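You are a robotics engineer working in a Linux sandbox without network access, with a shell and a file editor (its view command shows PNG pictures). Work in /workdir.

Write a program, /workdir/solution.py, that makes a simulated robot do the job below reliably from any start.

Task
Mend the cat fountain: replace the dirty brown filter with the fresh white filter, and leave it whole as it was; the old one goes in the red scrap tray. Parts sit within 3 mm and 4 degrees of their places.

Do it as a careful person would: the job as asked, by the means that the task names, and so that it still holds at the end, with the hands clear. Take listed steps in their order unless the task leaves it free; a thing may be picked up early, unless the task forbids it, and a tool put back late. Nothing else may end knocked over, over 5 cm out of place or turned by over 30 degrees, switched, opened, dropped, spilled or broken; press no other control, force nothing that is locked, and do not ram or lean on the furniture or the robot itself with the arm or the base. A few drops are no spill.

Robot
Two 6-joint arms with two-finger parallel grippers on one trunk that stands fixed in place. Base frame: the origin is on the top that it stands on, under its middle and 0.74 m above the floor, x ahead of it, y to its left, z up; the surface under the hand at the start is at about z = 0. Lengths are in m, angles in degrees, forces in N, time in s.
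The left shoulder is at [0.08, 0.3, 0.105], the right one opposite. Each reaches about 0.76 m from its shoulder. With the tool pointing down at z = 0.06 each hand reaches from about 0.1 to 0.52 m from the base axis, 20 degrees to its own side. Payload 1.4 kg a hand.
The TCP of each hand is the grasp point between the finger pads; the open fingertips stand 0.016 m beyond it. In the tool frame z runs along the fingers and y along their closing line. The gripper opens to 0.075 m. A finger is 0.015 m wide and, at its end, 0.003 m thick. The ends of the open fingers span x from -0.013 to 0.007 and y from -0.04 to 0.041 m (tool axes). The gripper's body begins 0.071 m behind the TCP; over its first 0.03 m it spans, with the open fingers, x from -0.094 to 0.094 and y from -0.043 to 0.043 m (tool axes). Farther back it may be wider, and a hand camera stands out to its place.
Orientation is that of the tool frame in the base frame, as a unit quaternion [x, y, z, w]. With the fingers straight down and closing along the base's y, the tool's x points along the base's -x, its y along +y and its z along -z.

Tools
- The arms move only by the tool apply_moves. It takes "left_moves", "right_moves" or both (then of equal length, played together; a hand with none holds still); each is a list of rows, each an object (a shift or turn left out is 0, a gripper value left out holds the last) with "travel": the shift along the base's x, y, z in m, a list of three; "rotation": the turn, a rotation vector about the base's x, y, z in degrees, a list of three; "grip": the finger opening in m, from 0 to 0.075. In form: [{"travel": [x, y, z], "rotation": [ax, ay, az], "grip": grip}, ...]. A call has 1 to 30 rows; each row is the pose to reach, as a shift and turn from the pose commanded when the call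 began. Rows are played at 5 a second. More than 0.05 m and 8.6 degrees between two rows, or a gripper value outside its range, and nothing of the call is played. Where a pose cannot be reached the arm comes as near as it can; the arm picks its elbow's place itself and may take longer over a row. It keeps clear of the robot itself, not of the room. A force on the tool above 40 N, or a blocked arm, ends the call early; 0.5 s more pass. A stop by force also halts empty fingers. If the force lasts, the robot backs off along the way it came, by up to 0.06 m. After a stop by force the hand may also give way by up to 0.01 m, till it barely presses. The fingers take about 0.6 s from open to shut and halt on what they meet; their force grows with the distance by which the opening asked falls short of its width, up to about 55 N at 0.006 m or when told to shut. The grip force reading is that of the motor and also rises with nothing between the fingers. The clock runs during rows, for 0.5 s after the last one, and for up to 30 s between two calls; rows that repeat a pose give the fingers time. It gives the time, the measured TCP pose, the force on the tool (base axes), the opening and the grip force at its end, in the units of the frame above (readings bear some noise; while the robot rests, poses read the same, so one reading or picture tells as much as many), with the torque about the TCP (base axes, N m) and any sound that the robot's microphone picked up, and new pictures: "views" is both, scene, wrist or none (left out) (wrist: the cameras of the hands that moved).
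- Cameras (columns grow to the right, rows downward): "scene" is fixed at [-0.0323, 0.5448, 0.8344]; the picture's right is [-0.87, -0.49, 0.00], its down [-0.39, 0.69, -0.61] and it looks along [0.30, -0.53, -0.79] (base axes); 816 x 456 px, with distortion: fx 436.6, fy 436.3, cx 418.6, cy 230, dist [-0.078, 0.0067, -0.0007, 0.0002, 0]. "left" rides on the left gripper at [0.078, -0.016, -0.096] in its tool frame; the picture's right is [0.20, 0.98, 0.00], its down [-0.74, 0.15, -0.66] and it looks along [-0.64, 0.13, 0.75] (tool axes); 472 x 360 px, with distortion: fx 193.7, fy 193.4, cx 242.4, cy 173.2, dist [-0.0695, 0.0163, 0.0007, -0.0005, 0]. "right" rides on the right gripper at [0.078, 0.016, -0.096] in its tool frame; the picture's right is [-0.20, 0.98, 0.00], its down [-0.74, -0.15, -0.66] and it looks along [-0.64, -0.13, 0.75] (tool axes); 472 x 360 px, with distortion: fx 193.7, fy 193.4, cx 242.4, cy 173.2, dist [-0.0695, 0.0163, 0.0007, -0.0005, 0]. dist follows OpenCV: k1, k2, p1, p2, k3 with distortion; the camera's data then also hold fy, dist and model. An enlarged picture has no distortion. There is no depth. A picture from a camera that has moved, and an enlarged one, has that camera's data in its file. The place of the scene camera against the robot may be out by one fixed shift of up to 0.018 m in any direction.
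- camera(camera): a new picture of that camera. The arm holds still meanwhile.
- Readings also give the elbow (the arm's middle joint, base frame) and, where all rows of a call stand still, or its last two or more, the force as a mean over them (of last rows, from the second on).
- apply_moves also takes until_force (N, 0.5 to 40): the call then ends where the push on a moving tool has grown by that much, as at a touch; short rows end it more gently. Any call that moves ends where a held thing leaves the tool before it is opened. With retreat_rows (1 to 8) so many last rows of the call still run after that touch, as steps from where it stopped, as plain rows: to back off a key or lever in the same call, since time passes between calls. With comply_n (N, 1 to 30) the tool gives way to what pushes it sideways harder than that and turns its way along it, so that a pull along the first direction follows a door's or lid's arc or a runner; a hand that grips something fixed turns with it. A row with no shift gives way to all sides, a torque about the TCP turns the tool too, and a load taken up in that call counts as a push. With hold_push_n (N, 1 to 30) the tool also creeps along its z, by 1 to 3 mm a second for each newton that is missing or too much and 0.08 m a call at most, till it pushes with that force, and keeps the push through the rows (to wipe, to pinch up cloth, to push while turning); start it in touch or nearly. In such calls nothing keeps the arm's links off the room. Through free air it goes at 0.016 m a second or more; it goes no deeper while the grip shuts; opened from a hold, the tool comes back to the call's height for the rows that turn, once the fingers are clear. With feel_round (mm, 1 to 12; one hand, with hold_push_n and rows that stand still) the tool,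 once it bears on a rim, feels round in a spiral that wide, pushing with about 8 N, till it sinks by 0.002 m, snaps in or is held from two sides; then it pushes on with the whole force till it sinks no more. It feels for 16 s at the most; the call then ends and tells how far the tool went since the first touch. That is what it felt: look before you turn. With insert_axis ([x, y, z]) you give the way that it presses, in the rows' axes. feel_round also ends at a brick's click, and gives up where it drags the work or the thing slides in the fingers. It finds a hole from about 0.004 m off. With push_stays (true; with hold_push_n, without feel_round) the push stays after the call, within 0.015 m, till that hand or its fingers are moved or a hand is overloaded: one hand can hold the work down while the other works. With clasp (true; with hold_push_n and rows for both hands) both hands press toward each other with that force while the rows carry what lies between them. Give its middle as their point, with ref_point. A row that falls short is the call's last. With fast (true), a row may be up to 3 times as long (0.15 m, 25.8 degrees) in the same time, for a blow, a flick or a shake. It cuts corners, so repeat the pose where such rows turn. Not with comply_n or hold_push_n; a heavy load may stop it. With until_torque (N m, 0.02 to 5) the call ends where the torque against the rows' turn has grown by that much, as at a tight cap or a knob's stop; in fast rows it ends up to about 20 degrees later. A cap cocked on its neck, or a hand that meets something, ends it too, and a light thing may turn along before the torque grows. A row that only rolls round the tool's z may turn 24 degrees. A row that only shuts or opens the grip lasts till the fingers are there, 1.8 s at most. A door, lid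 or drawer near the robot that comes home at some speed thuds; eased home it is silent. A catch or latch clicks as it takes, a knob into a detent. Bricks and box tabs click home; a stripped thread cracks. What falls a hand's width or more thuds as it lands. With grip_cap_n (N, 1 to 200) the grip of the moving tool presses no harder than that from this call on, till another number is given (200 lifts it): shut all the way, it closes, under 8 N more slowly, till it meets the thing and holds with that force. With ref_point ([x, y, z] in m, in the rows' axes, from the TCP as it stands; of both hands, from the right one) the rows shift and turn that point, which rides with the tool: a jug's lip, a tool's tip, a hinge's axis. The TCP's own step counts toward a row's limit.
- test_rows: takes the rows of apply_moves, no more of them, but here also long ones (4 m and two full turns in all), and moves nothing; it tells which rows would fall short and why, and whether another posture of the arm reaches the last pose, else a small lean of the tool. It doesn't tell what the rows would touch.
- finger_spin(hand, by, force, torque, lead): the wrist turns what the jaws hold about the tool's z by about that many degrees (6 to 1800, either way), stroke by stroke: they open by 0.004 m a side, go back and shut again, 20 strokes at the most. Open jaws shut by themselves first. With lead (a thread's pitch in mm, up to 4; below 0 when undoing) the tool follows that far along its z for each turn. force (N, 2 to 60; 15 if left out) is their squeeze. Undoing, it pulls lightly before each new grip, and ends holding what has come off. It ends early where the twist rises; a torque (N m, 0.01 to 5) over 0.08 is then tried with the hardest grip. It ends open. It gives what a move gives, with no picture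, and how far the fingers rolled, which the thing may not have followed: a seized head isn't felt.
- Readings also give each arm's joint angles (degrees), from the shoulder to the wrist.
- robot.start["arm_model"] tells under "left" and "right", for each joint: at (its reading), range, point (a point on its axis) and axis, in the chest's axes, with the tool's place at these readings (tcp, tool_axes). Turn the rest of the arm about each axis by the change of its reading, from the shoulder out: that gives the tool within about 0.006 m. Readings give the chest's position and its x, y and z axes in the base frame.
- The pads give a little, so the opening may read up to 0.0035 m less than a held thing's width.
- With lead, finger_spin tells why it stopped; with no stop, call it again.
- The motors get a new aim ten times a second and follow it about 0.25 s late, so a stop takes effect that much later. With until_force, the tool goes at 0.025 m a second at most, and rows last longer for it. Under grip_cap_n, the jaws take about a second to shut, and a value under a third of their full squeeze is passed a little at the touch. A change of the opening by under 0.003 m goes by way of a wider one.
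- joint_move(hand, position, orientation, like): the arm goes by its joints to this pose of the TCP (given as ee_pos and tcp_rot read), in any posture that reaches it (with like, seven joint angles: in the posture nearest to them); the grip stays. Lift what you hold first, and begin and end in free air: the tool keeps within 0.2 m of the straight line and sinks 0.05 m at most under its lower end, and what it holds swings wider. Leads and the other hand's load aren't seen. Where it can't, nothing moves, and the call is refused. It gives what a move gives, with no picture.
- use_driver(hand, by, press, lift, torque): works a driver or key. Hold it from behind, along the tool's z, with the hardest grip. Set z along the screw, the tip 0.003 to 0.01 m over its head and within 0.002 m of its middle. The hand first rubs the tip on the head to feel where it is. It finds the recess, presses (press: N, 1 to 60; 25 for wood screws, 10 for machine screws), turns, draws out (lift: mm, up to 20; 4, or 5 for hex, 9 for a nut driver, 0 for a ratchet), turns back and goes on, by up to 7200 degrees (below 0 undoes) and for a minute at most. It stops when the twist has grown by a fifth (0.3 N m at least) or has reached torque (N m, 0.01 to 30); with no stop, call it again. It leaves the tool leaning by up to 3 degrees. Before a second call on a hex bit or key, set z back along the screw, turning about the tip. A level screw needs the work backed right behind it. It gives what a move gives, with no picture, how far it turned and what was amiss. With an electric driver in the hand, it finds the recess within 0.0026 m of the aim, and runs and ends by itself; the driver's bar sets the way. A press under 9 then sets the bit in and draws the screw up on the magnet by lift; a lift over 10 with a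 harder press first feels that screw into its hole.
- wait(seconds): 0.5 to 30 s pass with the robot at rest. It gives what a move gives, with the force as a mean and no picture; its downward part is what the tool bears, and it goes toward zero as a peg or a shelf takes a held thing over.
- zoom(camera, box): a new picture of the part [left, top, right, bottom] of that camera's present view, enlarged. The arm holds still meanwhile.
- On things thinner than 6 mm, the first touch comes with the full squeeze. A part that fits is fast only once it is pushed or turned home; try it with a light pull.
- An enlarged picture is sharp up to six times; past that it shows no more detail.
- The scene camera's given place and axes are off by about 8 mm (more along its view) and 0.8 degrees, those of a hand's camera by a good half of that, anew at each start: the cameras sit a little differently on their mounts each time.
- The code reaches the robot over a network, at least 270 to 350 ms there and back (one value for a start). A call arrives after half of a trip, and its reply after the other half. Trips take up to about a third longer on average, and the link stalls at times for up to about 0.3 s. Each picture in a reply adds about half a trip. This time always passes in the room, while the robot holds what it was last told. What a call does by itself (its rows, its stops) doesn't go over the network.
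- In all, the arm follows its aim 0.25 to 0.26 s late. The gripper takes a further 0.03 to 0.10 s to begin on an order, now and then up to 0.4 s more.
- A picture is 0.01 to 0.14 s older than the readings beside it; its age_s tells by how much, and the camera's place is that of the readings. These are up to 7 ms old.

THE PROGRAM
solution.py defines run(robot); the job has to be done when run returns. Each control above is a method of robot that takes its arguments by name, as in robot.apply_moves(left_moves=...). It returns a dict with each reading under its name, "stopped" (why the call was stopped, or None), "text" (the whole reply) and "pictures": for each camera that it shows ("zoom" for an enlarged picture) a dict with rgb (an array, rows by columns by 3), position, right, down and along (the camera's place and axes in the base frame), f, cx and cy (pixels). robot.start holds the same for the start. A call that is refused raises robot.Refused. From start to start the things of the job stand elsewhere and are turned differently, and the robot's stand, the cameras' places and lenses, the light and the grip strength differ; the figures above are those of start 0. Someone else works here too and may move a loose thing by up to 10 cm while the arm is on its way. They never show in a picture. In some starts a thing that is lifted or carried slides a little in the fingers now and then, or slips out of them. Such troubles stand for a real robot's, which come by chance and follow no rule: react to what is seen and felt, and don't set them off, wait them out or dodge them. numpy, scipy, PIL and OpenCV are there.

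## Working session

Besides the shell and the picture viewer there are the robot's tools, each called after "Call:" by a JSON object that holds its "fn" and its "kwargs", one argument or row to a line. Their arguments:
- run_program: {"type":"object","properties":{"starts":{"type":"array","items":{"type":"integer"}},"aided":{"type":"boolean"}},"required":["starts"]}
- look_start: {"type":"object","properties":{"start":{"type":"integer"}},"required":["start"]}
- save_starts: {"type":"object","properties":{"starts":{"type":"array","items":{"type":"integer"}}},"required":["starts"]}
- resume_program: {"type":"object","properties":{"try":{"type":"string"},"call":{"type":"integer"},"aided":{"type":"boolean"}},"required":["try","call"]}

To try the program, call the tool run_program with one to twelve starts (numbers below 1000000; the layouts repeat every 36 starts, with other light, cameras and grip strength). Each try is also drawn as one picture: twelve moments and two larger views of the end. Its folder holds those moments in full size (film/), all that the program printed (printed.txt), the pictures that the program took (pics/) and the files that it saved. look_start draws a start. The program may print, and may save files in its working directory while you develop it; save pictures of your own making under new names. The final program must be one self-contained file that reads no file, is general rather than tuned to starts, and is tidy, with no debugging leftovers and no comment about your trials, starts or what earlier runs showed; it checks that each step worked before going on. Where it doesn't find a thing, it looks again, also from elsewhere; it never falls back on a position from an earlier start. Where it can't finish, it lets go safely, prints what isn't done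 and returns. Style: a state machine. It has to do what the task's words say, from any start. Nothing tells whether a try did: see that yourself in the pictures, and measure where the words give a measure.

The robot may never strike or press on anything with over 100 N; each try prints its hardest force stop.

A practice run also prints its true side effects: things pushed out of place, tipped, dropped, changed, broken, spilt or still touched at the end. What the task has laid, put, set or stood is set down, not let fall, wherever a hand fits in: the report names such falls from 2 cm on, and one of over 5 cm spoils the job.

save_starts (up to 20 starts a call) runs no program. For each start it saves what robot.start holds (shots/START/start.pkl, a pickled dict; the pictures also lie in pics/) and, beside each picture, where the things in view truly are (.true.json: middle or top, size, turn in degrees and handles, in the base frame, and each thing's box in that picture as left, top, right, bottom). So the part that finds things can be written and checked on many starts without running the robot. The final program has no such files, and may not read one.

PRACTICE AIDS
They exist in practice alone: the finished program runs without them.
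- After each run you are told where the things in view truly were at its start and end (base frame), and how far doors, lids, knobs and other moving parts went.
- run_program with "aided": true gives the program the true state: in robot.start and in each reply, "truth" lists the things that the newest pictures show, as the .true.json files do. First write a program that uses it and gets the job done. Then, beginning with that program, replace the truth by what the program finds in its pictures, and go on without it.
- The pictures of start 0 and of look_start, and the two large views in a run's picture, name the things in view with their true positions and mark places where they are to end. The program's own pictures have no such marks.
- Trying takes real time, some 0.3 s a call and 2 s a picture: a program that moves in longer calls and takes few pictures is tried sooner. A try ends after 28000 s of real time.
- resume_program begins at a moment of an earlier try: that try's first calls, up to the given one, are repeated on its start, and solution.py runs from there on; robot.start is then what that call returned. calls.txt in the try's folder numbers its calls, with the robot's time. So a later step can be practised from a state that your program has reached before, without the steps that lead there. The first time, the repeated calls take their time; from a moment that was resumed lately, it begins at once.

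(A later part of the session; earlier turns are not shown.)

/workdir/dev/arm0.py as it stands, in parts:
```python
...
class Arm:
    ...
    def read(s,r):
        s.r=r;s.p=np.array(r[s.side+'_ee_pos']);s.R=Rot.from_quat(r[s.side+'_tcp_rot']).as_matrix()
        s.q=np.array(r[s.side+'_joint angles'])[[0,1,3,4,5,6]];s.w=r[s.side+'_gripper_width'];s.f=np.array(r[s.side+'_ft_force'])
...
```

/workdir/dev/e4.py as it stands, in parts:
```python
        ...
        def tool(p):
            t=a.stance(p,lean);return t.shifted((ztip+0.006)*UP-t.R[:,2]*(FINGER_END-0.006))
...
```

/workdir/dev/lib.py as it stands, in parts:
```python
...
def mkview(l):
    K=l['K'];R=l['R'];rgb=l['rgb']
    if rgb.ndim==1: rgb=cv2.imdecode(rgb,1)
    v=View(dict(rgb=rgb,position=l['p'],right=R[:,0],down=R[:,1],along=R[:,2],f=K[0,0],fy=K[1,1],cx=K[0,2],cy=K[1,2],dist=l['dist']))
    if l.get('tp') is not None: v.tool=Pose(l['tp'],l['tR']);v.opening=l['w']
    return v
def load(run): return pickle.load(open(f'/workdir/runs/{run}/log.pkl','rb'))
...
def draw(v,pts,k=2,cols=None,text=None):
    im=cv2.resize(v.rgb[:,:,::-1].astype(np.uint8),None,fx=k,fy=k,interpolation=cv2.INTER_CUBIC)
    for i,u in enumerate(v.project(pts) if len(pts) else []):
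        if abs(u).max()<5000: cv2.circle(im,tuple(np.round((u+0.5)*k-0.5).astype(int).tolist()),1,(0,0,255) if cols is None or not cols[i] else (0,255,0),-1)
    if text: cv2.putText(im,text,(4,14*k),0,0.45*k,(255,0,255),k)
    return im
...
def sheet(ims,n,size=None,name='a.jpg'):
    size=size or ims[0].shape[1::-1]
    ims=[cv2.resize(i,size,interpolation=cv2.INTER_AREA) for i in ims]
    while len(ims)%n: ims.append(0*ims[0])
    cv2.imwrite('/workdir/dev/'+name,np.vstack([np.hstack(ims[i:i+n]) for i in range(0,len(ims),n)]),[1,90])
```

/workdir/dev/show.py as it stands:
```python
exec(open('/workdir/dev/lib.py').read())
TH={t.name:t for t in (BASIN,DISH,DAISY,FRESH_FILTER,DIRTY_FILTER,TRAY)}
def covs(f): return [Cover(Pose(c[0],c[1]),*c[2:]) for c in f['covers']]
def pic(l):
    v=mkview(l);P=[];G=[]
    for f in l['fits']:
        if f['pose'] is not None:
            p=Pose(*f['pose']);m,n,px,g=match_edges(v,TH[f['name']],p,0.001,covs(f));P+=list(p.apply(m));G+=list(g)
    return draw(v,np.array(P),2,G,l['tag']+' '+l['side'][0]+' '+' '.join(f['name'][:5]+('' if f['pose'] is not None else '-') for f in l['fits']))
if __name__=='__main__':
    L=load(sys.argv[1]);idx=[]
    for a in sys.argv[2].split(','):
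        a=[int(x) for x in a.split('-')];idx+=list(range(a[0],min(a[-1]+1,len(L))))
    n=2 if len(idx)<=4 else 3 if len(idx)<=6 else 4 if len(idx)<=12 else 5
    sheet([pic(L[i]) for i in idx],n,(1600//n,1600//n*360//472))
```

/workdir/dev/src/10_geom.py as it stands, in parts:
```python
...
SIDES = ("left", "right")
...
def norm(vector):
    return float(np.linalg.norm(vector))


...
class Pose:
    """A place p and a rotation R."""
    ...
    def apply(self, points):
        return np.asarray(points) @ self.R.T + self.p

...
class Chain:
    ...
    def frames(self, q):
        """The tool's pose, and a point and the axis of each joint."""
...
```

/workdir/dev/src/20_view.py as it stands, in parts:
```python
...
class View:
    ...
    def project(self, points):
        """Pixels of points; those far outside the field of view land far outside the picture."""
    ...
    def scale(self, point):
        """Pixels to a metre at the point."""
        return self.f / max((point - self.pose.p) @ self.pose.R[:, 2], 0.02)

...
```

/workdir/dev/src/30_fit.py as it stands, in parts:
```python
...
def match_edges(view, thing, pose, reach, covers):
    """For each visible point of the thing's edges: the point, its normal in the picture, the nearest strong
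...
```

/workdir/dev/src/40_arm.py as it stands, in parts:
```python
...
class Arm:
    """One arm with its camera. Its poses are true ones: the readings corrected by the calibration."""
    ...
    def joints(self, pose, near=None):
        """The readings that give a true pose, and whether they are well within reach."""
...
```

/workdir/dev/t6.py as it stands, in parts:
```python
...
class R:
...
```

View /workdir/runs/012_start12/film.png

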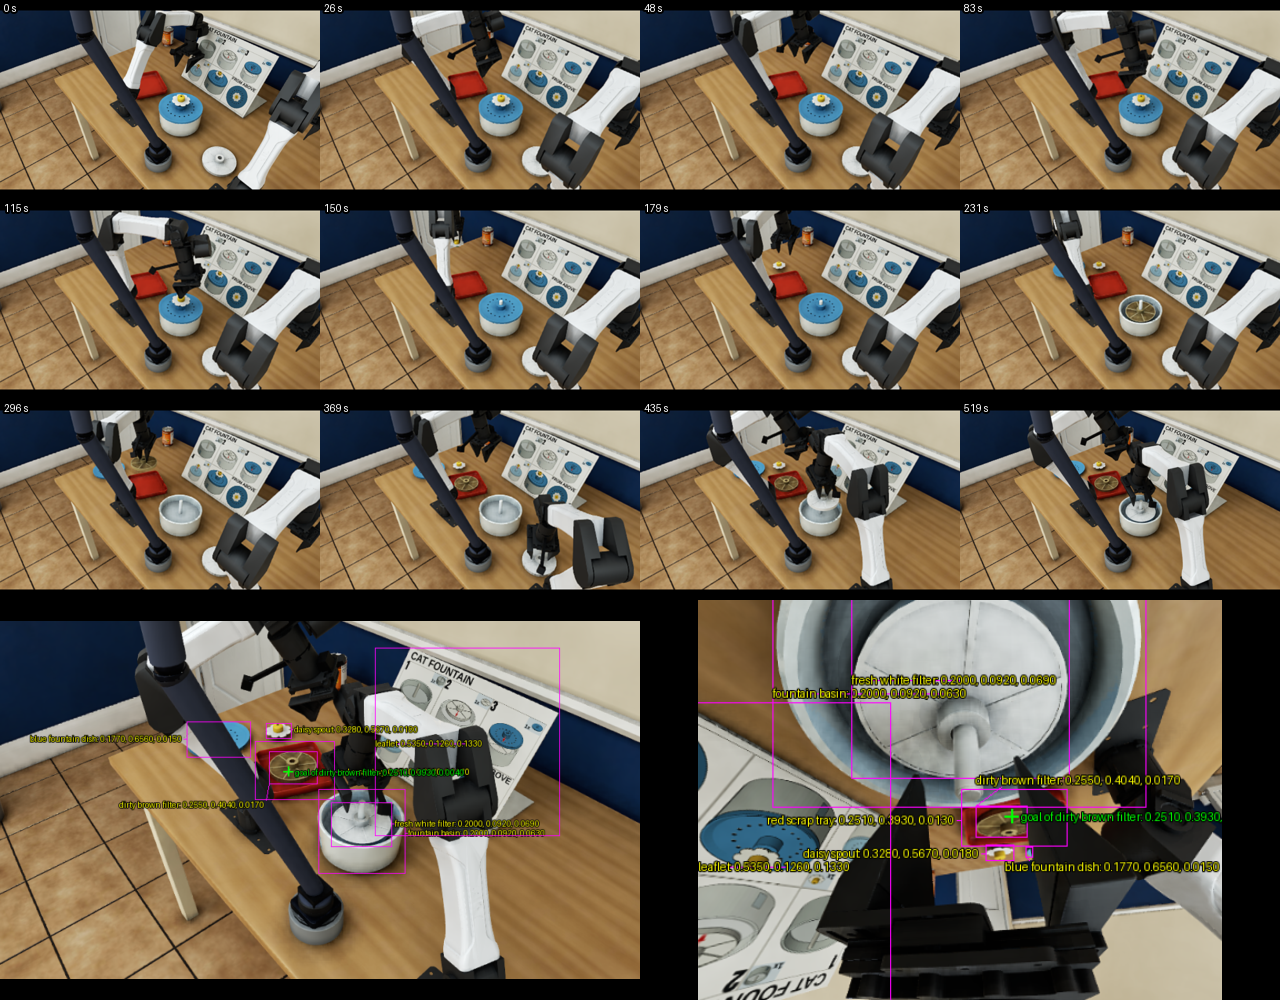

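```bash
cd /workdir/dev; grep -n -B3 "leant\|thud\|robot's body" ../runs/012_*/log.txt | cut -c9-230 | grep -v "^$" | head -40; cat > t10.py <<'EOF'
__name__='x';exec(open('/workdir/dev/t6.py').read())
st=pickle.load(open(f'/workdir/shots/0/start.pkl','rb'))
A={s:Arm(R(st),s) for s in SIDES}
def body(a,pose):
    q,ok=a.joints(pose);t,P,_=a.chain.frames(q)
    return np.vstack([P[2:],(P[2]+P[3])/2,t.apply([[0,0,0],[0,.05,-.08],[0,-.05,-.08],a.mount.p])])
for run in sorted(glob.glob('/workdir/runs/012_*')):
    L=load(run.split('/')[-1]);o=[]
    for h,e in zip(L,L[1:]):
        if 'carry' in h['tag'] and 'thread' in e['tag'] and h['side']!=e['side']:
            a,b=[body(A[l['side']],Pose(l['tp'],l['tR'])) for l in (h,e)];d=np.linalg.norm(a[:,None]-b,axis=-1);o.append((round(d.min(),3),np.unravel_index(d.argmin(),d.shape)))
    print(run[-8:],[(x,tuple(map(int,y))) for x,y in o[:3]])
print(A['left'].chain.axes[5]@A['left'].chain.tool.R)
EOF
python3 t10.py; grep -h -B1 "^RELEASE" ../runs/012_*/log.txt | grep lower | tr '\n' ' '
```

```text
012_start12/log.txt-121-   #69 r fresh filter: [ 163.4 -151.7  136.8] tilt 1.3 yaw -26.7 d=[-0.4  0.  -0. ]  [true [165, -156] z 139 tilt 1 yaw 150.0]
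012_start12/log.txt-122-CARRY ('fresh filter', 'onto the pipe')  call 218 t=385
012_start12/log.txt-123-   #70 l basin: [187.4  97.6  -1. ] tilt 0.3 yaw 1.6 d=[ 2.3 -1.9 -1. ]  [true [200, 92] z 0 tilt 0 yaw -119.0]
012_start12/log.txt:124:   !! apply_moves None | right hand out of reach, approached as far as the arm can: row 11 (row 11: the arm would meet the other arm; short by 0.008 m and 1.0 degrees) / the right forearm leant on s
012_start12/log.txt-311-LIFT ('fresh filter', 'onto the pipe')  call 322 t=495
012_start12/log.txt-312-   #122 r fresh filter: [183.5  90.7 136.5] tilt 0.4 yaw 2.1 d=[-1.1  0.8  0. ]  [true [198, 84] z 136 tilt 1 yaw 178.0]
012_start12/log.txt-313-   !! apply_moves None | right hand out of reach, approached as far as the arm can: row 1 (row 1: the arm would meet the other arm; short by 0.004 m and 0.0 degrees) | None
012_start12/log.txt:314:   !! apply_moves None | the right forearm leant on something, up to 5 N | None
012_start12/log.txt:315:   !! apply_moves None | the right forearm leant on something, up to 7 N | None
012_start26/log.txt-74-CHECK ('dish', 'aside')  call 130 t=230
012_start26/log.txt-75-   #44 l dish: [126.6 586.2  -0.4] tilt 1.6 yaw 133.8 d=[ 0.1  0.9 -0.3]  [true [155, 579] z 0 tilt 0 yaw 31.0]
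012_start26/log.txt-76-PLAN ('dirty filter', 'into the tray')  call 131 t=230
012_start26/log.txt:77:   test: left hand would fall short: row 5 (row 5: the arm would meet the robot's body; short by 0.039 m and 0.0 degrees; another posture of the arm reaches the last pose)
012_start26/log.txt:78:   test: left hand would fall short: row 5 (row 5: the arm would meet the robot's body; short by 0.039 m and 0.0 degrees; another posture of the arm reaches the last pose)
012_start26/log.txt:79:   test: left hand would fall short: row 5 (row 5: the arm would meet the robot's body; short by 0.041 m and 0.0 degrees; another posture of the arm reaches the last pose)
012_start26/log.txt:80:   test: left hand would fall short: row 5 (row 5: the arm would meet the robot's body; short by 0.039 m and 0.0 degrees; another posture of the arm reaches the last pose)
012_start26/log.txt:81:   test: left hand would fall short: row 5 (row 5: the arm would meet the robot's body; short by 0.013 m and 0.0 degrees; another posture of the arm reaches the last pose)
012_start26/log.txt:82:   test: left hand would fall short: row 5 (row 5: the arm would meet the robot's body; short by 0.039 m and 0.0 degrees; another posture of the arm reaches the last pose)
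012_start26/log.txt:83:   test: left hand would fall short: row 5 (row 5: the arm would meet the robot's body; short by 0.037 m and 0.0 degrees; another posture of the arm reaches the last pose)
012_start26/log.txt:84:   test: left hand would fall short: row 5 (row 5: the arm would meet the robot's body; short by 0.022 m and 0.0 degrees; another posture of the arm reaches the last pose)
012_start26/log.txt:85:   test: left hand would fall short: row 5 (row 5: the arm would meet the robot's body; short by 0.038 m and 0.0 degrees; another posture of the arm reaches the last pose)
012_start26/log.txt:86:   test: left hand would fall short: row 5 (row 5: the arm would meet the robot's body; short by 0.013 m and 0.0 degrees; another posture of the arm reaches the last pose)
012_start26/log.txt:87:   test: left hand would fall short: row 5 (row 5: the arm would meet the robot's body; short by 0.037 m and 0.0 degrees; another posture of the arm reaches the last pose)
012_start26/log.txt:88:   test: left hand would fall short: row 5 (row 5: the arm would meet the robot's body; short by 0.011 m and 0.0 degrees; another posture of the arm reaches the last pose)
012_start26/log.txt:89:   test: left hand would fall short: row 5, 6 (row 5: the arm would meet the robot's body; short by 0.052 m and 0.0 degrees; another posture of the arm reaches the last pose)
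012_start26/log.txt:90:   test: left hand would fall short: row 5 (row 5: the arm would meet the robot's body; short by 0.038 m and 0.0 degrees; another posture of the arm reaches the last pose)
012_start26/log.txt:91:   test: left hand would fall short: row 5 (row 5: the arm would meet the robot's body; short by 0.037 m and 0.0 degrees; another posture of the arm reaches the last pose)
012_start26/log.txt:92:   test: left hand would fall short: row 5 (row 5: the arm would meet the robot's body; short by 0.029 m and 0.0 degrees; another posture of the arm reaches the last pose)
012_start26/log.txt-93-   plan left ('lean 15', '[220.9 336.1   4. ] tilt 0.0 yaw 86.0', 'r 0.31 0.17')
012_start26/log.txt-94-APPROACH ('dirty filter', 'into the tray')  call 148 t=230
012_start26/log.txt-95-   #45 l dirty filter: [261.3  63.4  56.1] tilt 0.3 yaw 28.7 d=[ 2.  -0.9  0.1]  [true [264, 54] z 56 tilt 0 yaw -95.0]
012_start26/log.txt:96:   test: left hand would fall short: row 5 (row 5: the arm would meet the robot's body; short by 0.037 m and 0.0 degrees; another posture of the arm reaches the last pose)
012_start26/log.txt:97:   test: left hand would fall short: row 5 (row 5: the arm would meet the robot's body; short by 0.041 m and 0.0 degrees; another posture of the arm reaches the last pose)
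012_start26/log.txt:98:   test: left hand would fall short: row 5 (row 5: the arm would meet the robot's body; short by 0.037 m and 0.0 degrees; another posture of the arm reaches the last pose)
012_start26/log.txt:99:   test: left hand would fall short: row 5 (row 5: the arm would meet the robot's body; short by 0.036 m and 0.0 degrees; another posture of the arm reaches the last pose)
012_start26/log.txt:100:   test: left hand would fall short: row 5 (row 5: the arm would meet the robot's body; short by 0.014 m and 0.0 degrees; another posture of the arm reaches the last pose)
012_start26/log.txt:101:   test: left hand would fall short: row 5 (row 5: the arm would meet the robot's body; short by 0.041 m and 0.0 degrees; another posture of the arm reaches the last pose)
012_start26/log.txt:102:   test: left hand would fall short: row 5 (row 5: the arm would meet the robot's body; short by 0.037 m and 0.0 degrees; another posture of the arm reaches the last pose)
012_start26/log.txt:103:   test: left hand would fall short: row 5 (row 5: the arm would meet the robot's body; short by 0.022 m and 0.0 degrees; another posture of the arm reaches the last pose)
012_start26/log.txt:104:   test: left hand would fall short: row 5 (row 5: the arm would meet the robot's body; short by 0.039 m and 0.0 degrees; another posture of the arm reaches the last pose)
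_start12 [(np.float64(0.133), (2, 3)), (np.float64(0.133), (2, 3)), (np.float64(0.135), (2, 3))]
_start22 [(np.float64(0.175), (2, 3)), (np.float64(0.134), (7, 5))]
_start26 [(np.float64(0.13), (6, 5)), (np.float64(0.127), (7, 5))]
_start31 []
_start32 []
2_start4 [(np.float64(0.14), (6, 5)), (np.float64(0.139), (6, 5))]
2_start6 [(np.float64(0.137), (6, 5)), (np.float64(0.134), (6, 5))]
2_start8 [(np.float64(0.127), (6, 5)), (np.float64(0.126), (6, 5))]
[-0.  0. -1.]
   lower: off [-0.7  1.3  4.5]    lower: off [-2.9  3.1  8.9]    lower: off [0.2 0.7 7.7]    lower: off [0.3 1.8 8.1]    lower: off [-1.7  3.5 10. ]    lower: off [0.7 1.4 7. ]    lower: off [-0.8 -0.4  3.4]    lower: off [-1.1  0.2  3.2]    lower: off [-0.1 -1.7  5.7]    lower: off [-1.2  1.   4.7]    lower: off [-1.1  0.6  4.8]    lower: off [ 0.3 -0.2  3.6]    lower: off [-1.1  0.   2.7]    lower: off [ 0.6  1.2 18. ]    lower: off [-1.1  3.5 12.4]    lower: off [1.2 1.5 5.6]    lower: off [ 0.  -1.2  8.2]    lower: off [ 0.6 -2.1  6.5]    lower: off [ 1.2 -0.3  5.3]    lower: off [-1.4 -0.9  2.8]    lower: off [-0.3 -0.5  3.8]    lower: off [ 0.   0.8 11.7]    lower: off [ 0.6 -2.8  8.1]    lower: off [0.3 0.1 4.9]    lower: off [-0.2  0.8  3.6]    lower: off [-1.2  0.5  4. ]    lower: off [ 1.4 -1.1  9.2]    lower: off [ 0.4 -3.8 13.7]    lower: off [0.9 2.6 6.2]    lower: off [ 0.1 -0.5  3.8]    lower: off [0.1 0.4 3.6] 
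```

```bash
cd /workdir/dev; grep -n -B4 -A3 "thud\|!!.*robot's body" ../runs/012_*/log.txt | grep -v "test:" | cut -c9-230 | head -40; grep -A12 "^SET_DOWN ('dirty" ../runs/012_start{12,8,26}/log.txt | cut -c20-170
```

```text
012_start32/log.txt-182-   #85 l fresh filter: [155.3 121.5 139.7] tilt 2.0 yaw 4.5 d=[-0.3  0.2 -0.3]  [true [146, 124] z 136 tilt 2 yaw -113.0]
012_start32/log.txt-183-   !! apply_moves None | left hand out of reach, approached as far as the arm can: row 4 (row 4: the arm would meet the other arm; short by 0.003 m and 0.0 degrees) | None
012_start32/log.txt-184-   !! apply_moves None | left hand out of reach, approached as far as the arm can: row 3 (row 3: the arm would meet the other arm; short by 0.006 m and 1.0 degrees) | None
012_start32/log.txt-185-   lower: off [ -0.2  -2.  141. ]
012_start32/log.txt:186:   !! apply_moves None | heard: thud | thud
012_start32/log.txt-187-   grip 0.0585 -> 0.0587
012_start32/log.txt-188-END call 263 t=442 pictures 86

012_start4/log.txt-123-   #63 r fresh filter: [ 248.1 -308.9   -3.2] tilt 1.5 yaw -13.0 d=[-1.1  0.7  0.3]  [true [261, -299] z 0 tilt 0 yaw 50.0]
012_start4/log.txt-124-   lower: off [-1.   0.3 -1.7]
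012_start4/log.txt-125-   #64 r fresh filter: [ 248.1 -307.9   -3.1] tilt 1.6 yaw -13.0 d=[0.  1.  0.1]  [true [261, -299] z 0 tilt 0 yaw 50.0]
012_start4/log.txt-126-   #65 r fresh filter: [ 247.7 -308.1   -3.5] tilt 1.6 yaw -9.0 d=[-0.4 -0.3 -0.4]  [true [261, -299] z 0 tilt 0 yaw 50.0]
012_start4/log.txt:127:   !! apply_moves None | right hand out of reach, approached as far as the arm can: row 1 (row 1: the arm would meet the robot's body; short by 0.007 m and 2.0 degrees) | None
012_start4/log.txt-128-   #66 r fresh filter: [ 247.7 -307.9   -3.5] tilt 1.5 yaw -13.0 d=[-0.   0.2 -0. ]  [true [261, -299] z 0 tilt 0 yaw 50.0]
012_start4/log.txt-129-   grip 0.0000 -> 0.0300
012_start4/log.txt-130-LIFT ('fresh filter', 'onto the pipe')  call 230 t=365
/log.txt:SET_DOWN ('dirty filter', 'into the tray')  call 174 t=317
/log.txt-   #59 l dirty filter: [227.2 409.2  57.2] tilt 0.7 yaw 92.8 d=[ 0.8  0.2 -0.2]  [true [256, 404] z 58 tilt 1 yaw -30.0]
/log.txt-   #60 l tray: [223.9 406.   -4.5] tilt 0.6 yaw 70.8 d=[-0.4  0.2 -6.4]  [true [251, 393] z 0 tilt 0 yaw -112.0]
/log.txt-   lower: off [0.2 0.7 7.7]
/log.txt-RELEASE ('dirty filter', 'into the tray')  call 183 t=331
/log.txt-   grip 0.0585 -> 0.0590
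/log.txt-CHECK ('dirty filter', 'into the tray')  call 186 t=337
/log.txt-   #61 l dirty filter: [226.2 407.9   2.6] tilt 1.0 yaw 91.7 d=[1.6 0.4 0.1]  [true [255, 404] z 4 tilt 0 yaw -31.0]
/log.txt-   #62 l tray: [224.1 402.8  -2.1] tilt 0.9 yaw 70.4 d=[ 0.2 -3.2  2.4]  [true [251, 393] z 0 tilt 0 yaw -112.0]
/log.txt-   #63 l dirty filter: [227.1 412.8   3.3] tilt 1.2 yaw 91.7 d=[0.9 4.9 0.8]  [true [255, 404] z 4 tilt 0 yaw -31.0]
/log.txt-PLAN ('fresh filter', 'onto the pipe')  call 190 t=340
/log.txt-   plan right ('lean 15', '[185.1  99.5  56. ] tilt 0.0 yaw 1.6', 'r 0.19 0.42')
/log.txt-APPROACH ('fresh filter', 'onto the pipe')  call 192 t=344

log.txt:SET_DOWN ('dirty filter', 'into the tray')  call 170 t=302
log.txt-   #60 r dirty filter: [187.5  77.4  52.3] tilt 0.4 yaw 52.1 d=[ 1.2  0.4 -0.1]  [true [184, 74] z 42 tilt 1 yaw -68.0]
log.txt-   #61 r tray: None guess [187.   75.6  -1.2]  [true [180, 71] z 0 tilt 0 yaw -105.0]
log.txt-   #61 r tray~: [183.8  79.4   7.4] tilt 0.9 yaw 76.0 d=[-3.2  3.8  8.6]  [true [180, 71] z 0 tilt 0 yaw -105.0]
log.txt-   lower: off [0.9 2.6 6.2]
log.txt-RELEASE ('dirty filter', 'into the tray')  call 179 t=318
log.txt-   grip 0.0585 -> 0.0581
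log.txt-CHECK ('dirty filter', 'into the tray')  call 182 t=324
log.txt-   #62 r dirty filter: [186.1  82.7  13.1] tilt 1.5 yaw 51.4 d=[ 1.5 -0.1  0.2]  [true [183, 78] z 4 tilt 0 yaw -69.0]
log.txt-   #63 l tray: [187.7  72.5  -0.4] tilt 0.5 yaw 75.5 d=[ 3.8 -6.9 -7.8]  [true [180, 71] z 0 tilt 0 yaw -105.0]
log.txt-   #64 l dirty filter: [191.2  80.3   4.1] tilt 0.6 yaw 52.4 d=[ 5.1 -2.4 -9. ]  [true [183, 78] z 4 tilt 0 yaw -69.0]
log.txt-PLAN ('fresh filter', 'onto the pipe')  call 187 t=336
log.txt-   plan right ('lean 15', '[ 227.1 -162.2   56. ] tilt 0.0 yaw 80.6', 'r 0.23 0.22')

/log.txt:SET_DOWN ('dirty filter', 'into the tray')  call 204 t=319
/log.txt-   #57 l dirty filter: [215.3 336.   53. ] tilt 0.4 yaw 110.6 d=[ 0.7 -0.2  0.2]  [true [232, 325] z 54 tilt 1 yaw -11.0]
/log.txt-   #58 l tray: [216.1 336.3  -2.3] tilt 0.7 yaw 111.3 d=[ 0.6  0.6 -7. ]  [true [235, 324] z 0 tilt 0 yaw -71.0]
/log.txt-   lower: off [-1.1  0.6  4.8]
/log.txt-RELEASE ('dirty filter', 'into the tray')  call 213 t=333
/log.txt-   grip 0.0585 -> 0.0584
/log.txt-CHECK ('dirty filter', 'into the tray')  call 216 t=338
/log.txt-   #59 l dirty filter: [214.4 342.8   2.3] tilt 1.2 yaw 112.2 d=[-0.9  5.3  0.7]  [true [232, 331] z 4 tilt 0 yaw -11.0]
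/log.txt-   #60 l tray: [220.  337.2  -2.2] tilt 0.8 yaw 110.9 d=[3.9 0.9 0.1]  [true [235, 325] z 0 tilt 0 yaw -71.0]
/log.txt-   #61 l dirty filter: [216.9 343.6   3. ] tilt 1.1 yaw 111.2 d=[2.5 0.8 0.7]  [true [232, 331] z 4 tilt 0 yaw -11.0]
/log.txt-PLAN ('fresh filter', 'onto the pipe')  call 220 t=342
/log.txt-   plan right ('lean 19', '[259.5  64.7  56. ] tilt 0.0 yaw 86.7', 'r 0.28 0.42')
/log.txt-APPROACH ('fresh filter', 'onto the pipe')  call 222 t=346
```

```bash
cd /workdir/dev; cat > t11.py <<'EOF'
__name__='x';exec(open('/workdir/dev/show.py').read())
def picd(l):
    v=mkview(l);im=draw(v,[],2,text=l['tag'])
    for f in l['fits']:
        if f['pose'] is None: continue
        p=Pose(*f['pose']);m,n,px,good=match_edges(v,TH[f['name']],p,0.002,covs(f));d=((v.project(p.apply(m))-px)*n).sum(1)/v.scale(p.p)
        for u,gd,e in zip(v.project(p.apply(m)),good,d): cv2.circle(im,tuple(np.round(u*2+.5).astype(int).tolist()),4,(0,0,255) if not gd else (0,255,0) if abs(e)<max(5e-4,.8/v.scale(p.p)) else (255,0,255),-1)
    return im
if len(sys.argv)>1:
    ims=[]
    for a in sys.argv[1:]:
        run,idx=a.split(':');L=load(run);ims+=[picd(L[int(i)]) for i in idx.split(',')]
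    n=2 if len(ims)<=4 else 3 if len(ims)<=9 else 4
    sheet(ims,n,(1600//n,1600//n*360//472))
EOF
python3 t11.py 012_start12:57,60,62 012_start26:55,58,60 012_start8:58,61,63
```

```text
(no output)
```

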